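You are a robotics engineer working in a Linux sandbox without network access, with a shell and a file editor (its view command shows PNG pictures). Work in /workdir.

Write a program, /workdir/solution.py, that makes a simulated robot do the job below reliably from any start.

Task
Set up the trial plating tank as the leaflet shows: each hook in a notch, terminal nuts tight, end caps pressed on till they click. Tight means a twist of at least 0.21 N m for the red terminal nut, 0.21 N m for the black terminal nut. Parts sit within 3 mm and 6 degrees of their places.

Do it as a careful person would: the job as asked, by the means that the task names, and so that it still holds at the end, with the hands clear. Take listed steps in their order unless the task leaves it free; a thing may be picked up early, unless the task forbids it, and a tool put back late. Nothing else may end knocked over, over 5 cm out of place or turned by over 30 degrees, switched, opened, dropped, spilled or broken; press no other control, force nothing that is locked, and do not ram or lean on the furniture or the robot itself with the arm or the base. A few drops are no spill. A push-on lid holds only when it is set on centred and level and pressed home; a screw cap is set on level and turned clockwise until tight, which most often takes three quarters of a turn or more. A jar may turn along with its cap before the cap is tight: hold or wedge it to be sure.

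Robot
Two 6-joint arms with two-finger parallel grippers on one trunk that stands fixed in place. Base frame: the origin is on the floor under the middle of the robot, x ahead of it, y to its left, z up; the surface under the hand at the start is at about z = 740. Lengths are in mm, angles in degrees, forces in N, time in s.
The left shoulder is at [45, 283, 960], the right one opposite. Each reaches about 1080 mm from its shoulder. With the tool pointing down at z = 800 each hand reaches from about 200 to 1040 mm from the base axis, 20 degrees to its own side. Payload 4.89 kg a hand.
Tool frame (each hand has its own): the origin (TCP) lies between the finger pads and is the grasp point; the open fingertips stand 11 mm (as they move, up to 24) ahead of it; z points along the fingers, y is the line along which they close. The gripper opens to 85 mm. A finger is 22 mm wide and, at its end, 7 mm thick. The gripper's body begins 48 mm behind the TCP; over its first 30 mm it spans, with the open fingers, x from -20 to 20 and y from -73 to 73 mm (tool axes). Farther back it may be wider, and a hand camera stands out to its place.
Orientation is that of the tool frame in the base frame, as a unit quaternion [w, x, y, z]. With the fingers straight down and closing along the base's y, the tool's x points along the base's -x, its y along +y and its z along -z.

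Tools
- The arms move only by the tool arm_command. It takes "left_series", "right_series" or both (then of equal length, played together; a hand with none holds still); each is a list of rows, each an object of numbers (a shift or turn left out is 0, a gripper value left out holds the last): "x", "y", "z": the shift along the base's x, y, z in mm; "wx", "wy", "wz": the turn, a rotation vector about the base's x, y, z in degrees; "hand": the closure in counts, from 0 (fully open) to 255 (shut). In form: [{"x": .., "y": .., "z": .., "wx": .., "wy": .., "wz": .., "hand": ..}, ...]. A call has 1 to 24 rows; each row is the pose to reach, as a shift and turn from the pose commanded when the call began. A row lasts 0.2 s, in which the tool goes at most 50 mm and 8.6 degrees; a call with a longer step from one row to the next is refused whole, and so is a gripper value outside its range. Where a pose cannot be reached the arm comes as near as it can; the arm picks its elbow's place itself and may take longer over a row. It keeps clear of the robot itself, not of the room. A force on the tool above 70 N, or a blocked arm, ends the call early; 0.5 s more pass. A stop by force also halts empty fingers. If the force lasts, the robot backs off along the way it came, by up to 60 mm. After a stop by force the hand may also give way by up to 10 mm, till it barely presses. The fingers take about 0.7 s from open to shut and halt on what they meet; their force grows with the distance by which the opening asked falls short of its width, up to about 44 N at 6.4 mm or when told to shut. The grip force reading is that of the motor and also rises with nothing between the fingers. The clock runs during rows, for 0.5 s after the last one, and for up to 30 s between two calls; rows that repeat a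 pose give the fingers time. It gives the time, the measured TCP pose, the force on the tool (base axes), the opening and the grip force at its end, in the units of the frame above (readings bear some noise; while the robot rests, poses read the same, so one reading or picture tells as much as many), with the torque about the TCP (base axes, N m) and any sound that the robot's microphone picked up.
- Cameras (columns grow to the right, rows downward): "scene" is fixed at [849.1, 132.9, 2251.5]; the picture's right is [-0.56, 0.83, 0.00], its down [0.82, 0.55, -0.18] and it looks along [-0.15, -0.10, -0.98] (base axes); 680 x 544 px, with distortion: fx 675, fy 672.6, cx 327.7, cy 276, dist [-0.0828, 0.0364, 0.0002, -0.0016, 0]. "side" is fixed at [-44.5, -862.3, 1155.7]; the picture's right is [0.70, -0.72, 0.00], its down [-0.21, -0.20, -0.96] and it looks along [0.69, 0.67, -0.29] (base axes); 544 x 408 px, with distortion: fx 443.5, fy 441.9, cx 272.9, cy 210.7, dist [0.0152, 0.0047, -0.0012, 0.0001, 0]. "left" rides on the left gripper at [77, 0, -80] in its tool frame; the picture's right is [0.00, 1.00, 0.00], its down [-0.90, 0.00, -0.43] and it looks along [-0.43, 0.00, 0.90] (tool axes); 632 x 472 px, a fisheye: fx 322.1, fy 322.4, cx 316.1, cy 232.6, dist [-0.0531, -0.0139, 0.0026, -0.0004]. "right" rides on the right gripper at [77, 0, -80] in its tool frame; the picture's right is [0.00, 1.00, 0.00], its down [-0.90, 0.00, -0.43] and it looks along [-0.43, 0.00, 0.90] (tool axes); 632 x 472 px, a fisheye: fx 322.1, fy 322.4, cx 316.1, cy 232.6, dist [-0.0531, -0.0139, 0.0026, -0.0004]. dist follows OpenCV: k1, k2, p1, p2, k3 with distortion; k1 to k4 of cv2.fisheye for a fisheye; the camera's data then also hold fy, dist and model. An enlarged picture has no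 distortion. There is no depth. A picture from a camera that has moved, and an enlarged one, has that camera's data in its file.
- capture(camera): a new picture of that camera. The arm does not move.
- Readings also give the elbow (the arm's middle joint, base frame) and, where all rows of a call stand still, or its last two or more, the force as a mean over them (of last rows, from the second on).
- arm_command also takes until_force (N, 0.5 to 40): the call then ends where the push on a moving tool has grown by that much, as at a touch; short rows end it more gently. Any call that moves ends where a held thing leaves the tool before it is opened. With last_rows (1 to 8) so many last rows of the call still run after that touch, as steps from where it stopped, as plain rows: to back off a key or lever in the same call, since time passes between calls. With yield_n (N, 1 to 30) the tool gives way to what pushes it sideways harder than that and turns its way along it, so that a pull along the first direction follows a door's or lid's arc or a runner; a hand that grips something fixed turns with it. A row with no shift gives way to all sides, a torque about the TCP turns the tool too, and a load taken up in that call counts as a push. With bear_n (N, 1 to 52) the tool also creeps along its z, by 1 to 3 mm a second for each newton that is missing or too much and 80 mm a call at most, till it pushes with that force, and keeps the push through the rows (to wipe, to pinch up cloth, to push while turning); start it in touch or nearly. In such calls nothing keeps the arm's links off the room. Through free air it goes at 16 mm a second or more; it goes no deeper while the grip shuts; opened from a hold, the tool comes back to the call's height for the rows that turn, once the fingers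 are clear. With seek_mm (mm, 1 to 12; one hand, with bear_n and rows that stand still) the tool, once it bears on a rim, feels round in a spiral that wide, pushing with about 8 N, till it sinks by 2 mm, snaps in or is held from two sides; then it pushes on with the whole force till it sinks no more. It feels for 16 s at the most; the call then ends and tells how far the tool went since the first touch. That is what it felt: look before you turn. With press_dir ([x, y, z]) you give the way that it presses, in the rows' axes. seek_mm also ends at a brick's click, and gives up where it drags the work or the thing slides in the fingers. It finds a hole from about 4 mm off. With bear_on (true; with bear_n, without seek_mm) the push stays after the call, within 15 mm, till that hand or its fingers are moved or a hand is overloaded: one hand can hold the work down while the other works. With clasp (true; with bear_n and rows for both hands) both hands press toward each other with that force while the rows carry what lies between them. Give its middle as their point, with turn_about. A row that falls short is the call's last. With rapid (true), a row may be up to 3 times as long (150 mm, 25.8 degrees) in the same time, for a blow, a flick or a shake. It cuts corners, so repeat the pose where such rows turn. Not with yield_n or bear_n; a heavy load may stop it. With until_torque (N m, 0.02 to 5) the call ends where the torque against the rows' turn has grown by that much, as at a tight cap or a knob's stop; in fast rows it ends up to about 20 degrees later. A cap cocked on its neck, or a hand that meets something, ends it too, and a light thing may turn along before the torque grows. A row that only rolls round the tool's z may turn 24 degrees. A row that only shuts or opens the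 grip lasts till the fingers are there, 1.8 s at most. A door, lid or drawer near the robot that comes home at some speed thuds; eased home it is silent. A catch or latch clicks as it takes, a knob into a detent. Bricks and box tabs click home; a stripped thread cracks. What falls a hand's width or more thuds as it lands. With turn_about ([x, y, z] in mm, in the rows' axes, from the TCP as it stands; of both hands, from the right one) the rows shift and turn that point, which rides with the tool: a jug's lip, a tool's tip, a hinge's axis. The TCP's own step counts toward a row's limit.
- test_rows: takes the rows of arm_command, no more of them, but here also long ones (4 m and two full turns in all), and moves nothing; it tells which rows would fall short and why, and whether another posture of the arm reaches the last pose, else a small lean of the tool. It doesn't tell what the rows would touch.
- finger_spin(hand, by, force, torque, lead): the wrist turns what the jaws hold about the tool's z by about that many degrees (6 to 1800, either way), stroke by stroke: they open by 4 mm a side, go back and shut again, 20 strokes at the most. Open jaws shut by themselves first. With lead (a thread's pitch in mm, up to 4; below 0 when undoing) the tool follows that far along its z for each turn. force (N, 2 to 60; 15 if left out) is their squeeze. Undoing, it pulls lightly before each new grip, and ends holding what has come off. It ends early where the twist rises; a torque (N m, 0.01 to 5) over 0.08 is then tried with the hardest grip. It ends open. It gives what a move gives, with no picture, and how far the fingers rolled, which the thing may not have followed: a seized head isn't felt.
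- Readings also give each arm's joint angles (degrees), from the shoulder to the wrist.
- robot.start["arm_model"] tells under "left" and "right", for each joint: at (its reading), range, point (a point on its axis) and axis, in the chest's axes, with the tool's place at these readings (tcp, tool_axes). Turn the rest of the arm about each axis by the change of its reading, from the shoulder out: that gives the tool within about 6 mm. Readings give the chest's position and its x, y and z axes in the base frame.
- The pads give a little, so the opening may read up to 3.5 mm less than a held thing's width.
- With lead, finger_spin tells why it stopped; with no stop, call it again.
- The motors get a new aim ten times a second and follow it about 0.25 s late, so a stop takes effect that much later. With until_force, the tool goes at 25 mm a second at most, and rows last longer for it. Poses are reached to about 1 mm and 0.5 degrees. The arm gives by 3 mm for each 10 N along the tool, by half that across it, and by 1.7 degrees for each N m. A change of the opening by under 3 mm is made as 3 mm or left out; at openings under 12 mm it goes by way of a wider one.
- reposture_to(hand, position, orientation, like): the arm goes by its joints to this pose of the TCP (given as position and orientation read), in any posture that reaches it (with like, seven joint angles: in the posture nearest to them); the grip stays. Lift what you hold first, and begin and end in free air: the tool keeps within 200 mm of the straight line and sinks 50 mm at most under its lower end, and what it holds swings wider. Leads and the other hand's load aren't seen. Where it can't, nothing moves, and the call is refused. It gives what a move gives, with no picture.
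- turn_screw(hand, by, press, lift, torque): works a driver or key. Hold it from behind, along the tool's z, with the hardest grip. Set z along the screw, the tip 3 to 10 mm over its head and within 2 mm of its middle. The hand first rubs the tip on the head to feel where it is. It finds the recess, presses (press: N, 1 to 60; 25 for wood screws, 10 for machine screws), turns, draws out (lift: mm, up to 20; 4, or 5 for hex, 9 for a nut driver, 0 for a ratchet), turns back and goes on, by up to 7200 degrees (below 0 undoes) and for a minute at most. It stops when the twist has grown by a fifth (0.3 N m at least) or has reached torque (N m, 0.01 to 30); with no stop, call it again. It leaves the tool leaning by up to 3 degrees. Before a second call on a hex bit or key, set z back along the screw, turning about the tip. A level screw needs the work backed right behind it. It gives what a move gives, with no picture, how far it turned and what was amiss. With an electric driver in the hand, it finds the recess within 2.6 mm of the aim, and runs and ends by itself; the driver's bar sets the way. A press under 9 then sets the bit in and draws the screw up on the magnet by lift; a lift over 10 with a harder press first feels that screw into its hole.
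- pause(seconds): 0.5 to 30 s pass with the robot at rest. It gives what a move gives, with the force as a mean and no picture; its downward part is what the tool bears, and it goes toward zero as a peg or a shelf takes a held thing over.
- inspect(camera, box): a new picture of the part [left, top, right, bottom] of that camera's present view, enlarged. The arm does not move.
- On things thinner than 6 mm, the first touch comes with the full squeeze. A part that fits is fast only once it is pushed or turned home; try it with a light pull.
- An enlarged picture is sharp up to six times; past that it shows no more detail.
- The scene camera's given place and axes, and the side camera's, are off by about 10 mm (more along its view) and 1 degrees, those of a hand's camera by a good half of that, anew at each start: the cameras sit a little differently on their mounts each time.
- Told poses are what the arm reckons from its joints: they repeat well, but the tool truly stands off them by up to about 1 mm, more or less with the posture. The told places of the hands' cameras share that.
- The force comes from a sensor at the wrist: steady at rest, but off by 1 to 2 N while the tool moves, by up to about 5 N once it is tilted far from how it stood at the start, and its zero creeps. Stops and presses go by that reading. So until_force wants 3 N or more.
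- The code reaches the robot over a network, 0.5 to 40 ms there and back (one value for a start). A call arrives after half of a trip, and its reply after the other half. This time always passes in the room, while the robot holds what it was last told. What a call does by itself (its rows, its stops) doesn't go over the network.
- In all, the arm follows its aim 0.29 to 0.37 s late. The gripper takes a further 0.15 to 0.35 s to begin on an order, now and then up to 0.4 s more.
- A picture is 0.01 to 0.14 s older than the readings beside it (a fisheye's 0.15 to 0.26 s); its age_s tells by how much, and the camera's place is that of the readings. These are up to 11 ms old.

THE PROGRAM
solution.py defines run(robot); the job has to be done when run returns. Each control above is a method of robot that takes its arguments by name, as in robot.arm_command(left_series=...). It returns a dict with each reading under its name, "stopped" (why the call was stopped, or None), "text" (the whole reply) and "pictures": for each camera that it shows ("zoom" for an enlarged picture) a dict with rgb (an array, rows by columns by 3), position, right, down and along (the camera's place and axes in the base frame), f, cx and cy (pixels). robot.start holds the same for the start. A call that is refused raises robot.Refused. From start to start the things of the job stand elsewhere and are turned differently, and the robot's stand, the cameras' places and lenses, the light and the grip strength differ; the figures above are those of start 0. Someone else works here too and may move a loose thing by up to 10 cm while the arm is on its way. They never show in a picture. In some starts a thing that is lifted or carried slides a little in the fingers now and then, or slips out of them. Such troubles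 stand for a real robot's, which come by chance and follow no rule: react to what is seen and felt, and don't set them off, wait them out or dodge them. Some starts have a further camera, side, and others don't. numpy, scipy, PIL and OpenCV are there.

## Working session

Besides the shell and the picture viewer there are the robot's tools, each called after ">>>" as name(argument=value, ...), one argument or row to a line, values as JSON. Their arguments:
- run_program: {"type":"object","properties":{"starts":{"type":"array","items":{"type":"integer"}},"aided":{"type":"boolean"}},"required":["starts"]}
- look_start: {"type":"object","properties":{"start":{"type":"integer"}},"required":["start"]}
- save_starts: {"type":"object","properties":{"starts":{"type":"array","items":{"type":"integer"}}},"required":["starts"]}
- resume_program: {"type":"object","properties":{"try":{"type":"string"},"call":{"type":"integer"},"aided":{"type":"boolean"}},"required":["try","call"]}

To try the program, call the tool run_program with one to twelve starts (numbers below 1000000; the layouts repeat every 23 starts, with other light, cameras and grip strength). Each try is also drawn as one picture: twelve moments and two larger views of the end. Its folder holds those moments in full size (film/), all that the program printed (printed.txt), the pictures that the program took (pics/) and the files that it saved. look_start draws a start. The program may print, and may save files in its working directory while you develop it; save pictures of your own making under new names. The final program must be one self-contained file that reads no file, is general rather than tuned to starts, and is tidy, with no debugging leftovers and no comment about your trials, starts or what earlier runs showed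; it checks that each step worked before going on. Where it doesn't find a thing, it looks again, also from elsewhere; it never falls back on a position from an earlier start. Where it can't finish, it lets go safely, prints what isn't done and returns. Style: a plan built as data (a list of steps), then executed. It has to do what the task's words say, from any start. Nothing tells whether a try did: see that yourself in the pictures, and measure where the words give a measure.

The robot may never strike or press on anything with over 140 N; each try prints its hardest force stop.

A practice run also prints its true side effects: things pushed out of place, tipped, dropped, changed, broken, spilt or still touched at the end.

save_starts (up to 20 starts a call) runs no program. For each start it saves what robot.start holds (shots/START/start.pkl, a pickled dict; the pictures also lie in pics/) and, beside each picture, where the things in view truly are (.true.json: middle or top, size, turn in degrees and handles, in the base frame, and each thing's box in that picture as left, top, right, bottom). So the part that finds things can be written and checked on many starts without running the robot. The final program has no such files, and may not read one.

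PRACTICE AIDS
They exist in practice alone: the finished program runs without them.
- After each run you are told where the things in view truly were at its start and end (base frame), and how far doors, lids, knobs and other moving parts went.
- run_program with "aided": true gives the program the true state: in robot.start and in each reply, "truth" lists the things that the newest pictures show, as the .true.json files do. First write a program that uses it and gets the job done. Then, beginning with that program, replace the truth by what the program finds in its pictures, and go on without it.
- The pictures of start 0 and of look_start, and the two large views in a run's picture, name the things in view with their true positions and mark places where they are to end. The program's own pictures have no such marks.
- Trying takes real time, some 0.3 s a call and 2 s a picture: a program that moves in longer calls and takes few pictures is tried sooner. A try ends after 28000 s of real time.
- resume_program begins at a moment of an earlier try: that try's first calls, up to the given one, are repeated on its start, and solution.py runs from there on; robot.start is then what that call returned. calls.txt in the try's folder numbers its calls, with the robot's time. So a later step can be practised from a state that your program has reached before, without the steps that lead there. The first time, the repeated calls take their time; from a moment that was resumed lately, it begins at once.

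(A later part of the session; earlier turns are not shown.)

>>> run_program(
  starts=[134,135,136,137,138,139,140,141,142,145,149,179],
)

```text
start 134: the program ran to its end; ended at 2566 s after 1125 calls; force stops 0; side effects: none; picture: runs/035_start134/film.png
truly, at the start (base frame, mm): trial tank middle [639.0, -92.0, 811.0], turned 170.0 degrees; anode bar middle [787.0, 70.0, 761.0], turned 0.0 degrees; nickel anode middle [851.0, -171.0, 745.0], turned -154.0 degrees; nickel anode middle [880.0, -615.0, 745.0], turned 30.0 degrees; cathode bar middle [775.0, 171.0, 761.0], turned -1.0 degrees; brass test panel middle [511.0, -342.0, 744.0], turned -63.0 degrees; brass test panel middle [666.0, -530.0, 744.0], turned 2.0 degrees; brass test panel middle [559.0, -449.0, 744.0], turned 130.0 degrees; anode bar middle [774.0, 129.0, 761.0], turned -1.0 degrees; nickel anode middle [692.0, -232.0, 745.0], turned 79.0 degrees; nickel anode middle [821.0, -586.0, 763.0], turned -85.0 degrees; immersion heater middle [804.0, 256.0, 820.0], turned -114.0 degrees; stem thermometer middle [573.0, 248.0, 750.0], turned -12.0 degrees; air pipe middle [751.0, 279.0, 817.0], turned -114.0 degrees; red terminal nut middle [679.0, -376.0, 751.0], turned -163.0 degrees; end cap middle [694.0, -327.0, 749.0], turned 140.0 degrees
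truly, at the end (base frame, mm): trial tank middle [637.0, -92.0, 811.0], turned 169.0 degrees; anode bar middle [633.0, -117.0, 870.0], turned -11.0 degrees; nickel anode middle [612.0, -10.0, 828.0], turned 169.0 degrees; nickel anode middle [672.0, -124.0, 828.0], turned 169.0 degrees; cathode bar middle [641.0, -68.0, 870.0], turned 169.0 degrees; brass test panel middle [642.0, -68.0, 828.0], turned 169.0 degrees; brass test panel middle [582.0, -56.0, 828.0], turned 169.0 degrees; brass test panel middle [701.0, -79.0, 828.0], turned 170.0 degrees; anode bar middle [652.0, -18.0, 870.0], turned 169.0 degrees; nickel anode middle [692.0, -25.0, 828.0], turned 169.0 degrees; nickel anode middle [593.0, -109.0, 828.0], turned 169.0 degrees; immersion heater middle [691.0, -183.0, 833.0], turned 169.0 degrees; stem thermometer middle [623.0, -170.0, 822.0], turned -59.0 degrees; air pipe middle [554.0, -157.0, 830.0], turned 165.0 degrees; red terminal nut middle [510.0, -94.0, 884.0], turned 168.0 degrees; end cap middle [755.0, -140.0, 882.0], turned -141.0 degrees
The tank is set up.
2063 186 1125 244

start 135: the program ran to its end; ended at 3193 s after 1464 calls; force stops 0; side effects: none; picture: runs/035_start135/film.png
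truly, at the start (base frame, mm): trial tank middle [632.0, 19.0, 811.0], turned -89.0 degrees; anode bar middle [458.0, 209.0, 747.0], turned 93.0 degrees; nickel anode middle [803.0, -343.0, 745.0], turned 20.0 degrees; nickel anode middle [751.0, -395.0, 794.0], turned -124.0 degrees; cathode bar middle [648.0, 303.0, 761.0], turned -2.0 degrees; brass test panel middle [580.0, -184.0, 750.0], turned -113.0 degrees; brass test panel middle [470.0, -267.0, 744.0], turned 16.0 degrees; brass test panel middle [689.0, -351.0, 752.0], turned 96.0 degrees; anode bar middle [647.0, 261.0, 761.0], turned -2.0 degrees; nickel anode middle [779.0, -86.0, 745.0], turned -156.0 degrees; nickel anode middle [589.0, -277.0, 750.0], turned 108.0 degrees; immersion heater middle [680.0, 393.0, 820.0], turned -92.0 degrees; stem thermometer middle [685.0, 504.0, 757.0], turned -122.0 degrees; air pipe middle [622.0, 395.0, 817.0], turned -92.0 degrees; red terminal nut middle [464.0, 28.0, 751.0], turned 16.0 degrees; end cap middle [564.0, -182.0, 749.0], turned 93.0 degrees
truly, at the end (base frame, mm): trial tank middle [631.0, 19.0, 811.0], turned -89.0 degrees; anode bar middle [657.0, 20.0, 870.0], turned -89.0 degrees; nickel anode middle [555.0, 58.0, 828.0], turned -89.0 degrees; nickel anode middle [557.0, -23.0, 828.0], turned -89.0 degrees; cathode bar middle [607.0, 18.0, 870.0], turned -89.0 degrees; brass test panel middle [606.0, 18.0, 828.0], turned -87.0 degrees; brass test panel middle [605.0, 79.0, 828.0], turned -89.0 degrees; brass test panel middle [608.0, -41.0, 828.0], turned -89.0 degrees; anode bar middle [556.0, 18.0, 870.0], turned -89.0 degrees; nickel anode middle [657.0, -21.0, 828.0], turned -89.0 degrees; nickel anode middle [655.0, 59.0, 828.0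], turned -89.0 degrees; immersion heater middle [708.0, 90.0, 833.0], turned 93.0 degrees; stem thermometer middle [709.0, 21.0, 822.0], turned 10.0 degrees; air pipe middle [711.0, -49.0, 830.0], turned 137.0 degrees; red terminal nut middle [658.0, -106.0, 884.0], turned 102.0 degrees; end cap middle [654.0, 144.0, 882.0], turned 161.0 degrees
The tank is set up.
2344 251 1464 342

start 136: the program ran to its end; ended at 2700 s after 1179 calls; force stops 0; side effects: none; picture: runs/035_start136/film.png
truly, at the start (base frame, mm): trial tank middle [634.0, 32.0, 811.0], turned -87.0 degrees; anode bar middle [567.0, 239.0, 761.0], turned -6.0 degrees; nickel anode middle [431.0, 0.0, 745.0], turned -129.0 degrees; nickel anode middle [556.0, -320.0, 752.0], turned -66.0 degrees; cathode bar middle [576.0, 323.0, 761.0], turned -6.0 degrees; brass test panel middle [745.0, -300.0, 795.0], turned -108.0 degrees; brass test panel middle [398.0, -283.0, 744.0], turned -35.0 degrees; brass test panel middle [452.0, -365.0, 744.0], turned 32.0 degrees; anode bar middle [572.0, 281.0, 761.0], turned -6.0 degrees; nickel anode middle [799.0, -208.0, 745.0], turned 83.0 degrees; nickel anode middle [656.0, -415.0, 745.0], turned -106.0 degrees; immersion heater middle [667.0, 438.0, 820.0], turned -83.0 degrees; stem thermometer middle [745.0, 571.0, 796.0], turned 108.0 degrees; air pipe middle [610.0, 430.0, 817.0], turned -83.0 degrees; red terminal nut middle [414.0, 114.0, 751.0], turned -93.0 degrees; end cap middle [487.0, -84.0, 749.0], turned -27.0 degrees
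truly, at the end (base frame, mm): trial tank middle [634.0, 32.0, 811.0], turned -87.0 degrees; anode bar middle [660.0, 34.0, 870.0], turned -87.0 degrees; nickel anode middle [557.0, 66.0, 828.0], turned -86.0 degrees; nickel anode middle [658.0, 74.0, 828.0], turned -86.0 degrees; cathode bar middle [609.0, 30.0, 870.0], turned -87.0 degrees; brass test panel middle [612.0, -31.0, 828.0], turned -87.0 degrees; brass test panel middle [609.0, 29.0, 828.0], turned -87.0 degrees; brass test panel middle [606.0, 89.0, 828.0], turned -86.0 degrees; anode bar middle [560.0, 27.0, 870.0], turned -86.0 degrees; nickel anode middle [662.0, -7.0, 828.0], turned -86.0 degrees; nickel anode middle [562.0, -13.0, 828.0], turned -86.0 degrees; immersion heater middle [709.0, 106.0, 833.0], turned 92.0 degrees; stem thermometer middle [713.0, 37.0, 822.0], turned 48.0 degrees; air pipe middle [717.0, -34.0, 830.0], turned 96.0 degrees; red terminal nut middle [567.0, -97.0, 884.0], turned 160.0 degrees; end cap middle [617.0, -94.0, 882.0], turned 10.0 degrees
The tank is set up.
2062 173 1179 256

start 137: the program ran to its end; ended at 2841 s after 1217 calls; force stops 0; side effects: none; picture: runs/035_start137/film.png
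truly, at the start (base frame, mm): trial tank middle [630.0, -91.0, 811.0], turned -90.0 degrees; anode bar middle [590.0, 118.0, 761.0], turned 2.0 degrees; nickel anode middle [440.0, -119.0, 745.0], turned -79.0 degrees; nickel anode middle [772.0, -473.0, 749.0], turned -149.0 degrees; cathode bar middle [664.0, 213.0, 761.0], turned 8.0 degrees; brass test panel middle [557.0, -293.0, 744.0], turned 129.0 degrees; brass test panel middle [503.0, -225.0, 744.0], turned 51.0 degrees; brass test panel middle [844.0, -327.0, 744.0], turned 95.0 degrees; anode bar middle [589.0, 160.0, 761.0], turned 2.0 degrees; nickel anode middle [733.0, -369.0, 748.0], turned 157.0 degrees; nickel anode middle [475.0, -364.0, 745.0], turned 15.0 degrees; immersion heater middle [716.0, 340.0, 820.0], turned -75.0 degrees; stem thermometer middle [561.0, 309.0, 808.0], turned -144.0 degrees; air pipe middle [660.0, 325.0, 817.0], turned -75.0 degrees; red terminal nut middle [784.0, -133.0, 751.0], turned 87.0 degrees; end cap middle [432.0, -65.0, 749.0], turned 76.0 degrees
truly, at the end (base frame, mm): trial tank middle [625.0, -92.0, 811.0], turned -90.0 degrees; anode bar middle [651.0, -92.0, 870.0], turned 90.0 degrees; nickel anode middle [551.0, -132.0, 828.0], turned -90.0 degrees; nickel anode middle [651.0, -53.0, 828.0], turned -90.0 degrees; cathode bar middle [601.0, -92.0, 870.0], turned 90.0 degrees; brass test panel middle [601.0, -92.0, 828.0], turned -90.0 degrees; brass test panel middle [601.0, -31.0, 828.0], turned -90.0 degrees; brass test panel middle [602.0, -152.0, 828.0], turned -90.0 degrees; anode bar middle [550.0, -91.0, 870.0], turned -90.0 degrees; nickel anode middle [651.0, -132.0, 828.0], turned -90.0 degrees; nickel anode middle [550.0, -51.0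, 828.0], turned -87.0 degrees; immersion heater middle [704.0, -22.0, 833.0], turned 90.0 degrees; stem thermometer middle [704.0, -92.0, 822.0], turned 127.0 degrees; air pipe middle [704.0, -162.0, 830.0], turned 155.0 degrees; red terminal nut middle [650.0, -217.0, 884.0], turned -96.0 degrees; end cap middle [551.0, 33.0, 882.0], turned 175.0 degrees
The tank is set up.
2158 213 1217 268

start 138: the program ran to its end; ended at 2860 s after 1232 calls; force stops 0; side effects: none; picture: runs/035_start138/film.png
truly, at the start (base frame, mm): trial tank middle [613.0, -80.0, 811.0], turned 164.0 degrees; anode bar middle [657.0, 114.0, 761.0], turned 3.0 degrees; nickel anode middle [704.0, -585.0, 745.0], turned 16.0 degrees; nickel anode middle [797.0, -400.0, 750.0], turned -27.0 degrees; cathode bar middle [651.0, 382.0, 747.0], turned 175.0 degrees; brass test panel middle [486.0, -243.0, 744.0], turned 143.0 degrees; brass test panel middle [742.0, -289.0, 752.0], turned -88.0 degrees; brass test panel middle [477.0, -428.0, 744.0], turned 84.0 degrees; anode bar middle [654.0, 156.0, 761.0], turned 3.0 degrees; nickel anode middle [615.0, -500.0, 745.0], turned 51.0 degrees; nickel anode middle [736.0, -419.0, 753.0], turned -169.0 degrees; immersion heater middle [714.0, 290.0, 820.0], turned -87.0 degrees; stem thermometer middle [725.0, 227.0, 757.0], turned 51.0 degrees; air pipe middle [656.0, 287.0, 817.0], turned -87.0 degrees; red terminal nut middle [605.0, -284.0, 751.0], turned 76.0 degrees; end cap middle [414.0, -171.0, 749.0], turned 114.0 degrees
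truly, at the end (base frame, mm): trial tank middle [613.0, -80.0, 811.0], turned 164.0 degrees; anode bar middle [634.0, -8.0, 870.0], turned -17.0 degrees; nickel anode middle [595.0, 3.0, 828.0], turned 164.0 degrees; nickel anode middle [645.0, -115.0, 828.0], turned 164.0 degrees; cathode bar middle [620.0, -56.0, 870.0], turned 164.0 degrees; brass test panel middle [678.0, -73.0, 828.0], turned 166.0 degrees; brass test panel middle [562.0, -39.0, 828.0], turned 163.0 degrees; brass test panel middle [620.0, -56.0, 828.0], turned 164.0 degrees; anode bar middle [606.0, -105.0, 870.0], turned -17.0 degrees; nickel anode middle [672.0, -20.0, 828.0], turned 165.0 degrees; nickel anode middle [568.0, -92.0, 828.0], turned 164.0 degrees; immersion heater middle [657.0, -175.0, 833.0], turned 163.0 degrees; stem thermometer middle [590.0, -156.0, 822.0], turned 158.0 degrees; air pipe middle [524.0, -136.0, 830.0], turned 134.0 degrees; red terminal nut middle [485.0, -69.0, 884.0], turned -67.0 degrees; end cap middle [500.0, -21.0, 882.0], turned -118.0 degrees
The tank is set up.
2178 178 1232 267

start 139: the program ran to its end; ended at 3437 s after 1586 calls; force stops 0; side effects: none; picture: runs/035_start139/film.png
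truly, at the start (base frame, mm): trial tank middle [621.0, -179.0, 811.0], turned -93.0 degrees; anode bar middle [661.0, 22.0, 761.0], turned 8.0 degrees; nickel anode middle [768.0, -179.0, 745.0], turned -11.0 degrees; nickel anode middle [507.0, -483.0, 745.0], turned 153.0 degrees; cathode bar middle [649.0, 105.0, 761.0], turned 8.0 degrees; brass test panel middle [467.0, -106.0, 761.0], turned -99.0 degrees; brass test panel middle [745.0, -472.0, 750.0], turned -129.0 degrees; brass test panel middle [522.0, -407.0, 752.0], turned 78.0 degrees; anode bar middle [655.0, 63.0, 761.0], turned 8.0 degrees; nickel anode middle [764.0, -362.0, 779.0], turned -93.0 degrees; nickel anode middle [699.0, -401.0, 750.0], turned -100.0 degrees; immersion heater middle [624.0, 236.0, 820.0], turned -80.0 degrees; stem thermometer middle [716.0, 343.0, 762.0], turned -50.0 degrees; air pipe middle [567.0, 226.0, 817.0], turned -80.0 degrees; red terminal nut middle [442.0, -288.0, 751.0], turned 117.0 degrees; end cap middle [397.0, -133.0, 749.0], turned -99.0 degrees
truly, at the end (base frame, mm): trial tank middle [606.0, -178.0, 811.0], turned -92.0 degrees; anode bar middle [632.0, -179.0, 870.0], turned 88.0 degrees; nickel anode middle [532.0, -137.0, 828.0], turned -92.0 degrees; nickel anode middle [529.0, -216.0, 828.0], turned -92.0 degrees; cathode bar middle [582.0, -177.0, 870.0], turned 88.0 degrees; brass test panel middle [580.0, -238.0, 828.0], turned -93.0 degrees; brass test panel middle [584.0, -118.0, 828.0], turned -92.0 degrees; brass test panel middle [582.0, -177.0, 828.0], turned -92.0 degrees; anode bar middle [531.0, -176.0, 870.0], turned 88.0 degrees; nickel anode middle [631.0, -220.0, 828.0], turned -92.0 degrees; nickel anode middle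 [633.0, -140.0, 828.0], turned -92.0 degrees; immersion heater middle [687.0, -111.0, 833.0], turned 88.0 degrees; stem thermometer middle [685.0, -182.0, 822.0], turned -47.0 degrees; air pipe middle [682.0, -251.0, 830.0], turned 165.0 degrees; red terminal nut middle [527.0, -301.0, 884.0], turned 116.0 degrees; end cap middle [536.0, -51.0, 882.0], turned 14.0 degrees
The tank is set up.
2513 280 1586 357

start 140: the program ran to its end; ended at 2599 s after 1084 calls; force stops 0; side effects: none; picture: runs/035_start140/film.png
truly, at the start (base frame, mm): trial tank middle [662.0, -75.0, 811.0], turned -90.0 degrees; anode bar middle [632.0, 137.0, 761.0], turned 5.0 degrees; nickel anode middle [822.0, -252.0, 787.0], turned 90.0 degrees; nickel anode middle [879.0, -381.0, 752.0], turned -134.0 degrees; cathode bar middle [624.0, 221.0, 761.0], turned 5.0 degrees; brass test panel middle [553.0, -451.0, 744.0], turned -77.0 degrees; brass test panel middle [663.0, -319.0, 747.0], turned -7.0 degrees; brass test panel middle [875.0, -485.0, 744.0], turned 105.0 degrees; anode bar middle [637.0, 378.0, 747.0], turned -170.0 degrees; nickel anode middle [617.0, -416.0, 745.0], turned -139.0 degrees; nickel anode middle [801.0, -414.0, 754.0], turned 162.0 degrees; immersion heater middle [753.0, 300.0, 820.0], turned -90.0 degrees; stem thermometer middle [637.0, 300.0, 808.0], turned -90.0 degrees; air pipe middle [695.0, 300.0, 817.0], turned -90.0 degrees; red terminal nut middle [473.0, -111.0, 751.0], turned -59.0 degrees; end cap middle [423.0, -145.0, 749.0], turned 25.0 degrees
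truly, at the end (base frame, mm): trial tank middle [661.0, -75.0, 811.0], turned -90.0 degrees; anode bar middle [588.0, -74.0, 870.0], turned -90.0 degrees; nickel anode middle [688.0, -36.0, 828.0], turned -90.0 degrees; nickel anode middle [588.0, -115.0, 828.0], turned -90.0 degrees; cathode bar middle [638.0, -75.0, 870.0], turned -91.0 degrees; brass test panel middle [637.0, -136.0, 828.0], turned -88.0 degrees; brass test panel middle [637.0, -76.0, 828.0], turned -91.0 degrees; brass test panel middle [638.0, -15.0, 828.0], turned -90.0 degrees; anode bar middle [687.0, -76.0, 870.0], turned -90.0 degrees; nickel anode middle [588.0, -33.0, 828.0], turned -90.0 degrees; nickel anode middle [688.0, -115.0, 828.0], turned -90.0 degrees; immersion heater middle [741.0, -5.0, 833.0], turned -92.0 degrees; stem thermometer middle [740.0, -75.0, 822.0], turned 175.0 degrees; air pipe middle [740.0, -145.0, 830.0], turned -135.0 degrees; red terminal nut middle [686.0, -200.0, 884.0], turned -177.0 degrees; end cap middle [588.0, 51.0, 882.0], turned 144.0 degrees
The tank is set up.
2041 198 1084 232

start 141: the program ran to its end; ended at 2013 s after 1147 calls; force stops 0; side effects: none; picture: runs/035_start141/film.png
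truly, at the start (base frame, mm): trial tank middle [583.0, 51.0, 811.0], turned -4.0 degrees; anode bar middle [720.0, 207.0, 761.0], turned -2.0 degrees; nickel anode middle [588.0, -171.0, 745.0], turned -158.0 degrees; nickel anode middle [539.0, -198.0, 745.0], turned -29.0 degrees; cathode bar middle [721.0, 320.0, 747.0], turned -2.0 degrees; brass test panel middle [585.0, -415.0, 744.0], turned -45.0 degrees; brass test panel middle [867.0, -409.0, 754.0], turned 49.0 degrees; brass test panel middle [552.0, -304.0, 744.0], turned 117.0 degrees; anode bar middle [575.0, 267.0, 757.0], turned 177.0 degrees; nickel anode middle [739.0, -466.0, 745.0], turned 11.0 degrees; nickel anode middle [733.0, -399.0, 745.0], turned 98.0 degrees; immersion heater middle [702.0, 398.0, 820.0], turned -87.0 degrees; stem thermometer middle [765.0, 522.0, 796.0], turned 124.0 degrees; air pipe middle [645.0, 394.0, 817.0], turned -87.0 degrees; red terminal nut middle [389.0, -35.0, 751.0], turned 60.0 degrees; end cap middle [495.0, -64.0, 749.0], turned 158.0 degrees
truly, at the end (base frame, mm): trial tank middle [583.0, 51.0, 811.0], turned -4.0 degrees; anode bar middle [585.0, 77.0, 870.0], turned -4.0 degrees; nickel anode middle [588.0, -171.0, 745.0], turned -158.0 degrees; nickel anode middle [539.0, -198.0, 745.0], turned -29.0 degrees; cathode bar middle [582.0, 27.0, 870.0], turned -4.0 degrees; brass test panel middle [585.0, -415.0, 744.0], turned -45.0 degrees; brass test panel middle [867.0, -409.0, 754.0], turned 49.0 degrees; brass test panel middle [552.0, -304.0, 744.0], turned 117.0 degrees; anode bar middle [578.0, -23.0, 870.0], turned 176.0 degrees; nickel anode middle [739.0, -466.0, 745.0], turned 11.0 degrees; nickel anode middle [733.0, -399.0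, 745.0], turned 98.0 degrees; immersion heater middle [519.0, 135.0, 833.0], turned 175.0 degrees; stem thermometer middle [589.0, 130.0, 822.0], turned 28.0 degrees; air pipe middle [659.0, 124.0, 830.0], turned -153.0 degrees; red terminal nut middle [389.0, -35.0, 751.0], turned 60.0 degrees; end cap middle [495.0, -64.0, 749.0], turned 158.0 degrees
Stopped early: front red nut: the right arm was stopped in row 8 (right hand): the held thing left the tool; the commanded pose is now the measured one.
Not done: front red nut, black nut, back red nut, front end cap, middle end cap, back end cap, panel at -60 mm, panel at 0 mm, panel at 60 mm, front anode at -40 mm, front anode at 40 mm, back anode at -40 mm, back anode at 40 mm.
1546 185 1147 286

start 142: the program ran to its end; ended at 2429 s after 1001 calls; force stops 0; side effects: none; picture: runs/035_start142/film.png
truly, at the start (base frame, mm): trial tank middle [650.0, -12.0, 811.0], turned -87.0 degrees; anode bar middle [572.0, 171.0, 758.0], turned -178.0 degrees; nickel anode middle [483.0, -395.0, 745.0], turned -99.0 degrees; nickel anode middle [830.0, -361.0, 745.0], turned -26.0 degrees; cathode bar middle [729.0, 289.0, 747.0], turned 179.0 degrees; brass test panel middle [506.0, -188.0, 744.0], turned 40.0 degrees; brass test panel middle [529.0, -299.0, 744.0], turned 120.0 degrees; brass test panel middle [420.0, -130.0, 754.0], turned -101.0 degrees; anode bar middle [702.0, 218.0, 761.0], turned 0.0 degrees; nickel anode middle [598.0, -361.0, 745.0], turned -3.0 degrees; nickel anode middle [720.0, -237.0, 751.0], turned 78.0 degrees; immersion heater middle [737.0, 366.0, 820.0], turned -92.0 degrees; stem thermometer middle [858.0, 462.0, 796.0], turned 67.0 degrees;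 air pipe middle [679.0, 368.0, 817.0], turned -92.0 degrees; red terminal nut middle [527.0, 58.0, 753.0], turned 55.0 degrees; end cap middle [564.0, -226.0, 749.0], turned 4.0 degrees
truly, at the end (base frame, mm): trial tank middle [650.0, -12.0, 811.0], turned -87.0 degrees; anode bar middle [676.0, -11.0, 870.0], turned 93.0 degrees; nickel anode middle [673.0, 28.0, 828.0], turned -87.0 degrees; nickel anode middle [573.0, 24.0, 828.0], turned -87.0 degrees; cathode bar middle [625.0, -13.0, 870.0], turned 93.0 degrees; brass test panel middle [625.0, -14.0, 828.0], turned -87.0 degrees; brass test panel middle [622.0, 46.0, 828.0], turned -87.0 degrees; brass test panel middle [628.0, -74.0, 828.0], turned -85.0 degrees; anode bar middle [575.0, -16.0, 870.0], turned -87.0 degrees; nickel anode middle [577.0, -56.0, 828.0], turned -87.0 degrees; nickel anode middle [678.0, -52.0, 828.0], turned -87.0 degrees; immersion heater middle [725.0, 62.0, 833.0], turned 92.0 degrees; stem thermometer middle [728.0, -8.0, 822.0], turned 74.0 degrees; air pipe middle [732.0, -77.0, 830.0], turned 140.0 degrees; red terminal nut middle [582.0, -140.0, 884.0], turned 141.0 degrees; end cap middle [669.0, 115.0, 882.0], turned 2.0 degrees
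The tank is set up.
1987 185 1001 211

start 145: the program ran to its end; ended at 2980 s after 1363 calls; force stops 0; side effects: none; picture: runs/035_start145/film.png
truly, at the start (base frame, mm): trial tank middle [735.0, -118.0, 811.0], turned -88.0 degrees; anode bar middle [732.0, 71.0, 761.0], turned 2.0 degrees; nickel anode middle [766.0, -602.0, 745.0], turned -49.0 degrees; nickel anode middle [707.0, -375.0, 750.0], turned 126.0 degrees; cathode bar middle [729.0, 155.0, 761.0], turned 2.0 degrees; brass test panel middle [532.0, -474.0, 744.0], turned -108.0 degrees; brass test panel middle [564.0, -233.0, 744.0], turned 67.0 degrees; brass test panel middle [876.0, -325.0, 744.0], turned -164.0 degrees; anode bar middle [731.0, 113.0, 761.0], turned 2.0 degrees; nickel anode middle [767.0, -422.0, 751.0], turned 88.0 degrees; nickel anode middle [872.0, -476.0, 745.0], turned 163.0 degrees; immersion heater middle [785.0, 249.0, 820.0], turned -103.0 degrees; stem thermometer middle [673.0, 334.0, 750.0], turned 107.0 degrees; air pipe middle [729.0, 262.0, 817.0], turned -103.0 degrees; red terminal nut middle [485.0, -158.0, 751.0], turned -97.0 degrees; end cap middle [659.0, -303.0, 749.0], turned 6.0 degrees
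truly, at the end (base frame, mm): trial tank middle [735.0, -118.0, 811.0], turned -88.0 degrees; anode bar middle [761.0, -118.0, 870.0], turned 92.0 degrees; nickel anode middle [662.0, -161.0, 828.0], turned -88.0 degrees; nickel anode middle [660.0, -81.0, 828.0], turned -88.0 degrees; cathode bar middle [711.0, -119.0, 870.0], turned 92.0 degrees; brass test panel middle [711.0, -120.0, 828.0], turned -88.0 degrees; brass test panel middle [710.0, -59.0, 828.0], turned -88.0 degrees; brass test panel middle [713.0, -180.0, 828.0], turned -88.0 degrees; anode bar middle [661.0, -120.0, 870.0], turned -88.0 degrees; nickel anode middle [762.0, -158.0, 828.0], turned -88.0 degrees; nickel anode middle [760.0, -77.0, 828.0], turned -88.0 degrees; immersion heater middle [812.0, -46.0, 833.0], turned -89.0 degrees; stem thermometer middle [814.0, -116.0, 822.0], turned -3.0 degrees; air pipe middle [816.0, -186.0, 830.0], turned 159.0 degrees; red terminal nut middle [664.0, -245.0, 884.0], turned 158.0 degrees; end cap middle [714.0, -244.0, 882.0], turned 105.0 degrees
The tank is set up.
2233 226 1363 305

start 149: the program ran to its end; ended at 5701 s after 3040 calls; force stops 0; side effects: none; picture: runs/035_start149/film.png
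truly, at the start (base frame, mm): trial tank middle [687.0, -103.0, 811.0], turned -2.0 degrees; anode bar middle [679.0, 68.0, 761.0], turned 1.0 degrees; nickel anode middle [701.0, -263.0, 745.0], turned -68.0 degrees; nickel anode middle [525.0, -265.0, 745.0], turned -93.0 degrees; cathode bar middle [677.0, 152.0, 761.0], turned 1.0 degrees; brass test panel middle [752.0, -343.0, 750.0], turned -90.0 degrees; brass test panel middle [654.0, -470.0, 744.0], turned 179.0 degrees; brass test panel middle [875.0, -521.0, 744.0], turned 31.0 degrees; anode bar middle [678.0, 110.0, 761.0], turned 1.0 degrees; nickel anode middle [798.0, -546.0, 750.0], turned -149.0 degrees; nickel anode middle [865.0, -393.0, 745.0], turned 43.0 degrees; immersion heater middle [773.0, 277.0, 820.0], turned -88.0 degrees; stem thermometer middle [664.0, 347.0, 750.0], turned 86.0 degrees; air pipe middle [715.0, 276.0, 817.0], turned -88.0 degrees; red terminal nut middle [476.0, -104.0, 751.0], turned 8.0 degrees; end cap middle [776.0, -271.0, 749.0], turned -5.0 degrees
truly, at the end (base frame, mm): trial tank middle [687.0, -103.0, 811.0], turned -2.0 degrees; anode bar middle [688.0, -77.0, 870.0], turned 177.0 degrees; nickel anode middle [644.0, -175.0, 828.0], turned -2.0 degrees; nickel anode middle [724.0, -179.0, 828.0], turned -2.0 degrees; cathode bar middle [687.0, -127.0, 870.0], turned 178.0 degrees; brass test panel middle [686.0, -128.0, 828.0], turned -1.0 degrees; brass test panel middle [746.0, -130.0, 828.0], turned -1.0 degrees; brass test panel middle [627.0, -125.0, 828.0], turned -3.0 degrees; anode bar middle [684.0, -177.0, 870.0], turned 178.0 degrees; nickel anode middle [647.0, -76.0, 828.0], turned -2.0 degrees; nickel anode middle [729.0, -80.0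, 828.0], turned -3.0 degrees; immersion heater middle [620.0, -21.0, 833.0], turned -2.0 degrees; stem thermometer middle [690.0, -24.0, 822.0], turned -160.0 degrees; air pipe middle [761.0, -27.0, 830.0], turned 14.0 degrees; red terminal nut middle [813.0, -83.0, 884.0], turned -24.0 degrees; end cap middle [559.0, -172.0, 882.0], turned 25.0 degrees
The tank is set up.
3699 532 3040 856

start 179: the program ran to its end; ended at 2690 s after 1159 calls; force stops 0; side effects: none; picture: runs/035_start179/film.png
truly, at the start (base frame, mm): trial tank middle [670.0, -86.0, 811.0], turned -89.0 degrees; anode bar middle [663.0, 118.0, 761.0], turned 9.0 degrees; nickel anode middle [630.0, -436.0, 748.0], turned -106.0 degrees; nickel anode middle [764.0, -549.0, 745.0], turned 84.0 degrees; cathode bar middle [651.0, 202.0, 761.0], turned 9.0 degrees; brass test panel middle [449.0, -198.0, 744.0], turned -177.0 degrees; brass test panel middle [624.0, -353.0, 747.0], turned -138.0 degrees; brass test panel middle [732.0, -375.0, 750.0], turned -97.0 degrees; anode bar middle [657.0, 160.0, 761.0], turned 9.0 degrees; nickel anode middle [771.0, -281.0, 745.0], turned -144.0 degrees; nickel anode middle [551.0, -413.0, 759.0], turned -180.0 degrees; immersion heater middle [705.0, 305.0, 820.0], turned -89.0 degrees; stem thermometer middle [678.0, 406.0, 750.0], turned 123.0 degrees; air pipe middle [647.0, 304.0, 817.0], turned -89.0 degrees; red terminal nut middle [522.0, -119.0, 751.0], turned -56.0 degrees; end cap middle [503.0, -250.0, 749.0], turned 91.0 degrees
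truly, at the end (base frame, mm): trial tank middle [670.0, -86.0, 811.0], turned -89.0 degrees; anode bar middle [695.0, -86.0, 870.0], turned 91.0 degrees; nickel anode middle [694.0, -46.0, 828.0], turned -89.0 degrees; nickel anode middle [595.0, -47.0, 828.0], turned -89.0 degrees; cathode bar middle [645.0, -85.0, 870.0], turned -89.0 degrees; brass test panel middle [644.0, -25.0, 828.0], turned -89.0 degrees; brass test panel middle [646.0, -146.0, 828.0], turned -89.0 degrees; brass test panel middle [644.0, -86.0, 828.0], turned -89.0 degrees; anode bar middle [596.0, -87.0, 870.0], turned 91.0 degrees; nickel anode middle [695.0, -127.0, 828.0], turned -89.0 degrees; nickel anode middle [597.0, -127.0, 828.0], turned -89.0 degrees; immersion heater middle [747.0, -14.0, 833.0], turned 90.0 degrees; stem thermometer middle [749.0, -85.0, 822.0], turned -158.0 degrees; air pipe middle [750.0, -154.0, 830.0], turned -95.0 degrees; red terminal nut middle [698.0, -210.0, 884.0], turned -56.0 degrees; end cap middle [593.0, 38.0, 882.0], turned 94.0 degrees
The tank is set up.
2239 204 1159 249
```

```bash
cd /workdir; export OMP_NUM_THREADS=1 OPENBLAS_NUM_THREADS=1; python3 w/tr.py '035_start141' 5 6 -v | cut -c1-240 | head -150
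```

```text
035_start141 
#5@736
 c432 > pick draw anode bar l c6.2 w13 tip[-67,0,1] rel15 tilt15 at[721,207,755] | sight True 0.65 [-0.7,-0.2,-0.0] n23
 c447 > confirm <anode bar [722,218,763] z[0.01,0.0,1.0] s0.71> | = confirm True
 c456 > pick pick anode bar l c1.3 w13 tip[0,0,-3] rel0 tilt1 at[721,219,755] | sight True 0.72 [0.0,-0.1,0.2] n24 | unshifted True 0.76 13.90 n25
 c471 > seat seat anode bar l c0.0 w13 tip[0,0,-2] rel0 tilt0 at[585,77,863] | align 0.59 [-0.1,0.2] [[0.3,0.2]] | gauge 2 0.66 0.66 [0.2,0.2,-0.5,0.3,0.3,-0.1] n26 | lower 0.67 [-1.1,-0.1,-1.6] | align 0.60 [-0.1,0.6] [[0.4,0.7]] | shows_s
#6@835
 c485 > pick pick red nut r c0.8 w27 tip[0,0,7] rel0 tilt0 at[828,-279,740] | sight True 0.42 [0.2,0.1,0.1] n28 | unshifted True 0.45 27.50 n29
 c498 > seat seat red nut r c0.0 w27 tip[1,0,7] rel0 tilt0 at[702,-32,873] | align 0.61 [-0.1,-0.2] [[0.4,-0.4]] | gauge 2 0.27 0.27 [0.0,0.0,0.0,0.0,0.0,0.0] n30
 c503 > put_down rest red nut r c4.7 w27 tip[1,0,7] rel0 tilt0 at[350,-200,741] | touch 4 4.65
 c510 > confirm <red nut [350,-200,751] z[0.0,-0.0,1.0] s0.53> | = confirm True
 c519 > pick pick red nut r c1.0 w27 tip[0,0,7] rel0 tilt1 at[350,-200,740] | sight True 0.49 [-0.1,0.3,0.1] n31 | unshifted True 0.44 27.20 n32
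 c532 > seat seat red nut r c0.0 w27 tip[0,0,7] rel0 tilt0 at[702,-32,873] | align 0.62 [-0.1,-0.2] [[0.4,-0.4]] | gauge 2 0.26 0.26 [0.0,0.0,0.0,0.0,0.0,0.0] n33
 c537 > put_down rest red nut r c4.7 w27 tip[0,0,7] rel0 tilt0 at[350,-200,741] | LOAD right 0.00 27.20 <red nut [349,-200,812] z[0.0,-0.0,1.0] s0.00>
 c542 > search red nut [349.16,-200.27,811.86]
 c542 > comb [349.16,-200.27,754.2] 140 | = find [<red nut [442,-271,751] z[0.02,-0.01,-1.0] s0.59>]
 c560 > pick pick red nut l c5.0 w27 tip[0,2,20] rel165 tilt14 at[442,-271,762] | sight True 0.50 [0.0,-0.1,0.1] n34 | unshifted True 0.49 27.20 n35
 c574 > hand_over pass red nut r c4.0 w27 tip[0,0,7] rel0 tilt82 at[395,-141,1019] | gauge 2 0.54 0.55 [-0.1,0.1,-0.1,-0.4,-0.1,0.0] n36
 c590 > seat seat red nut r c0.0 w27 tip[0,0,7] rel0 tilt0 at[702,-32,873] | align 0.64 [-0.3,0.1] [[0.4,-0.1]] | gauge 2 0.31 0.31 [0.0,0.0,0.0,0.0,0.0,0.0] n37
 c598 > put_down rest red nut r c4.7 w27 tip[0,0,7] rel0 tilt0 at[350,-200,741] | touch 4 6.57
 c604 > confirm <red nut [350,-200,753] z[-0.0,-0.0,1.0] s0.59> | = confirm True
 c613 > pick pick red nut r c1.0 w27 tip[0,0,7] rel0 tilt1 at[351,-200,740] | sight True 0.45 [-0.1,-0.2,0.1] n38 | unshifted True 0.46 27.90 n39
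 c626 > seat seat red nut r c0.0 w27 tip[0,0,6] rel1 tilt1 at[702,-32,873] | align 0.65 [-0.3,0.1] [[0.1,-0.1]] | gauge 2 0.30 0.30 [0.0,0.0,0.0,0.0,0.0,0.0] n40
 c632 > put_down rest red nut r c4.7 w27 tip[0,0,6] rel1 tilt1 at[350,-200,741] | touch 4 5.12
 c639 > confirm <red nut [350,-200,751] z[0.0,-0.0,1.0] s0.58> | = confirm True
 c648 > pick pick red nut r c1.0 w27 tip[0,0,7] rel0 tilt1 at[350,-199,740] | sight True 0.47 [-0.0,-0.3,0.0] n41 | unshifted True 0.50 27.90 n42
 c660 > seat seat red nut r c0.0 w27 tip[1,0,7] rel0 tilt0 at[702,-32,873] | align 0.65 [-0.1,-0.2] [[0.3,-0.2]] | gauge 2 0.28 0.28 [0.0,0.0,0.0,0.0,0.0,0.0] n43
 c666 > put_down rest red nut r c4.8 w27 tip[1,0,7] rel0 tilt0 at[350,-200,741] | touch 4 5.11
 c672 > confirm <red nut [350,-200,751] z[-0.0,-0.0,1.0] s0.59> | = confirm True
 c681 > pick pick red nut r c0.9 w27 tip[0,0,7] rel0 tilt0 at[350,-200,740] | sight True 0.44 [-0.1,0.0,0.0] n44 | unshifted True 0.44 27.50 n45
 c693 > seat seat red nut r c0.0 w27 tip[0,0,7] rel0 tilt0 at[702,-32,873] | align 0.63 [-0.2,-0.3] [[0.2,-0.4]] | gauge 2 0.27 0.27 [0.0,0.0,0.0,0.0,0.0,0.0] n46
 c698 > put_down rest red nut r c4.8 w27 tip[0,0,7] rel0 tilt0 at[350,-200,741] | touch 4 4.75
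 c705 > confirm <red nut [351,-200,751] z[0.0,0.0,1.0] s0.58> | = confirm True
 c714 > pick pick red nut r c1.0 w27 tip[0,0,7] rel0 tilt1 at[351,-200,740] | sight True 0.45 [-0.1,-0.3,0.0] n47 | unshifted True 0.45 27.50 n48
 c726 > seat seat red nut r c0.0 w27 tip[0,0,7] rel0 tilt0 at[702,-32,873] | align 0.64 [-0.1,0.2] [[0.3,-0.0]] | gauge 2 0.28 0.28 [0.0,0.0,0.0,0.0,0.0,0.0] n49
 c732 > put_down rest red nut r c4.8 w27 tip[0,0,7] rel0 tilt0 at[350,-200,741] | touch 4 4.97
 c739 > confirm <red nut [350,-200,751] z[-0.0,-0.0,1.0] s0.58> | = confirm True
 c748 > pick pick red nut r c1.0 w27 tip[0,0,7] rel0 tilt1 at[350,-200,740] | sight True 0.41 [0.4,-0.3,0.1] n50 | unshifted True 0.44 27.90 n51
 c760 > seat seat red nut r c0.0 w27 tip[0,0,7] rel0 tilt0 at[702,-32,873] | align 0.62 [-0.1,-0.0] [[0.4,-0.2]] | gauge 2 0.28 0.28 [0.0,0.0,0.0,0.0,0.0,0.0] n52
 c766 > put_down rest red nut r c5.0 w27 tip[0,0,7] rel0 tilt0 at[350,-200,741] | touch 4 5.22
 c772 > confirm <red nut [350,-200,751] z[0.0,-0.0,1.0] s0.58> | = confirm True
 c781 > pick pick red nut r c1.0 w27 tip[0,0,7] rel0 tilt1 at[351,-200,740] | sight True 0.41 [-0.0,-0.0,0.1] n53 | unshifted True 0.47 27.50 n54
 c793 > seat seat red nut r c0.0 w27 tip[0,0,7] rel0 tilt0 at[702,-32,873] | align 0.64 [-0.2,-0.1] [[-0.0,-0.1]] | gauge 2 0.29 0.29 [0.0,0.0,0.0,0.0,0.0,0.0] n55
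 c798 > put_down rest red nut r c4.7 w27 tip[0,0,7] rel0 tilt0 at[350,-200,741] | touch 4 4.83
 c805 > confirm <red nut [350,-200,751] z[0.0,0.0,1.0] s0.59> | = confirm True
 c814 > pick pick red nut r c1.0 w27 tip[0,0,7] rel0 tilt0 at[350,-200,740] | sight True 0.40 [0.4,-0.0,0.1] n56 | unshifted True 0.47 27.20 n57
 c826 > seat seat red nut r c0.0 w27 tip[0,0,7] rel0 tilt0 at[702,-32,873] | align 0.59 [0.0,-0.1] [[0.6,-0.2]] | gauge 2 0.30 0.30 [0.0,0.0,0.0,0.0,0.0,0.0] n58
 c832 > put_down rest red nut r c5.0 w27 tip[0,0,7] rel0 tilt0 at[350,-200,741] | touch 4 5.11
 c838 > confirm <red nut [350,-200,751] z[-0.01,0.0,1.0] s0.60> | = confirm True
 c847 > pick pick red nut r c1.0 w27 tip[0,0,7] rel0 tilt1 at[351,-200,740] | sight True 0.43 [-0.3,0.0,0.1] n59 | unshifted True 0.44 26.90 n60
 c859 > seat seat red nut r c0.0 w27 tip[0,0,7] rel0 tilt0 at[702,-32,873] | align 0.62 [-0.1,-0.2] [[0.4,-0.3]] | gauge 2 0.27 0.27 [0.0,0.0,0.0,0.0,0.0,0.0] n61
 c864 > put_down rest red nut r c4.7 w27 tip[0,0,7] rel0 tilt0 at[350,-200,741] | touch 4 6.73
 c870 > confirm <red nut [350,-200,753] z[-0.0,-0.0,1.0] s0.60> | = confirm True
 c879 > pick pick red nut r c1.0 w27 tip[0,0,7] rel0 tilt1 at[350,-200,740] | sight True 0.41 [-0.2,0.1,0.1] n62 | unshifted True 0.46 26.90 n63
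 c891 > seat seat red nut r c0.0 w27 tip[1,0,7] rel0 tilt0 at[702,-32,873] | align 0.65 [-0.2,-0.2] [[0.4,-0.2]] | gauge 2 0.29 0.29 [0.0,0.0,0.0,0.0,0.0,0.0] n64
 c896 > put_down rest red nut r c4.7 w27 tip[1,0,7] rel0 tilt0 at[350,-200,741] | touch 4 7.04
 c903 > confirm <red nut [350,-200,753] z[-0.0,0.0,1.0] s0.61> | = confirm True
 c912 > pick pick red nut r c1.0 w27 tip[0,0,7] rel0 tilt0 at[351,-200,740] | sight True 0.44 [0.3,0.2,0.1] n65 | unshifted True 0.43 27.20 n66
 c925 > put_down rest red nut r c34.7 w27 tip[0,0,6] rel1 tilt1 at[350,-200,741] | unshifted True 0.44 27.20 n67 | touch 4 4.82
 c932 > c
```

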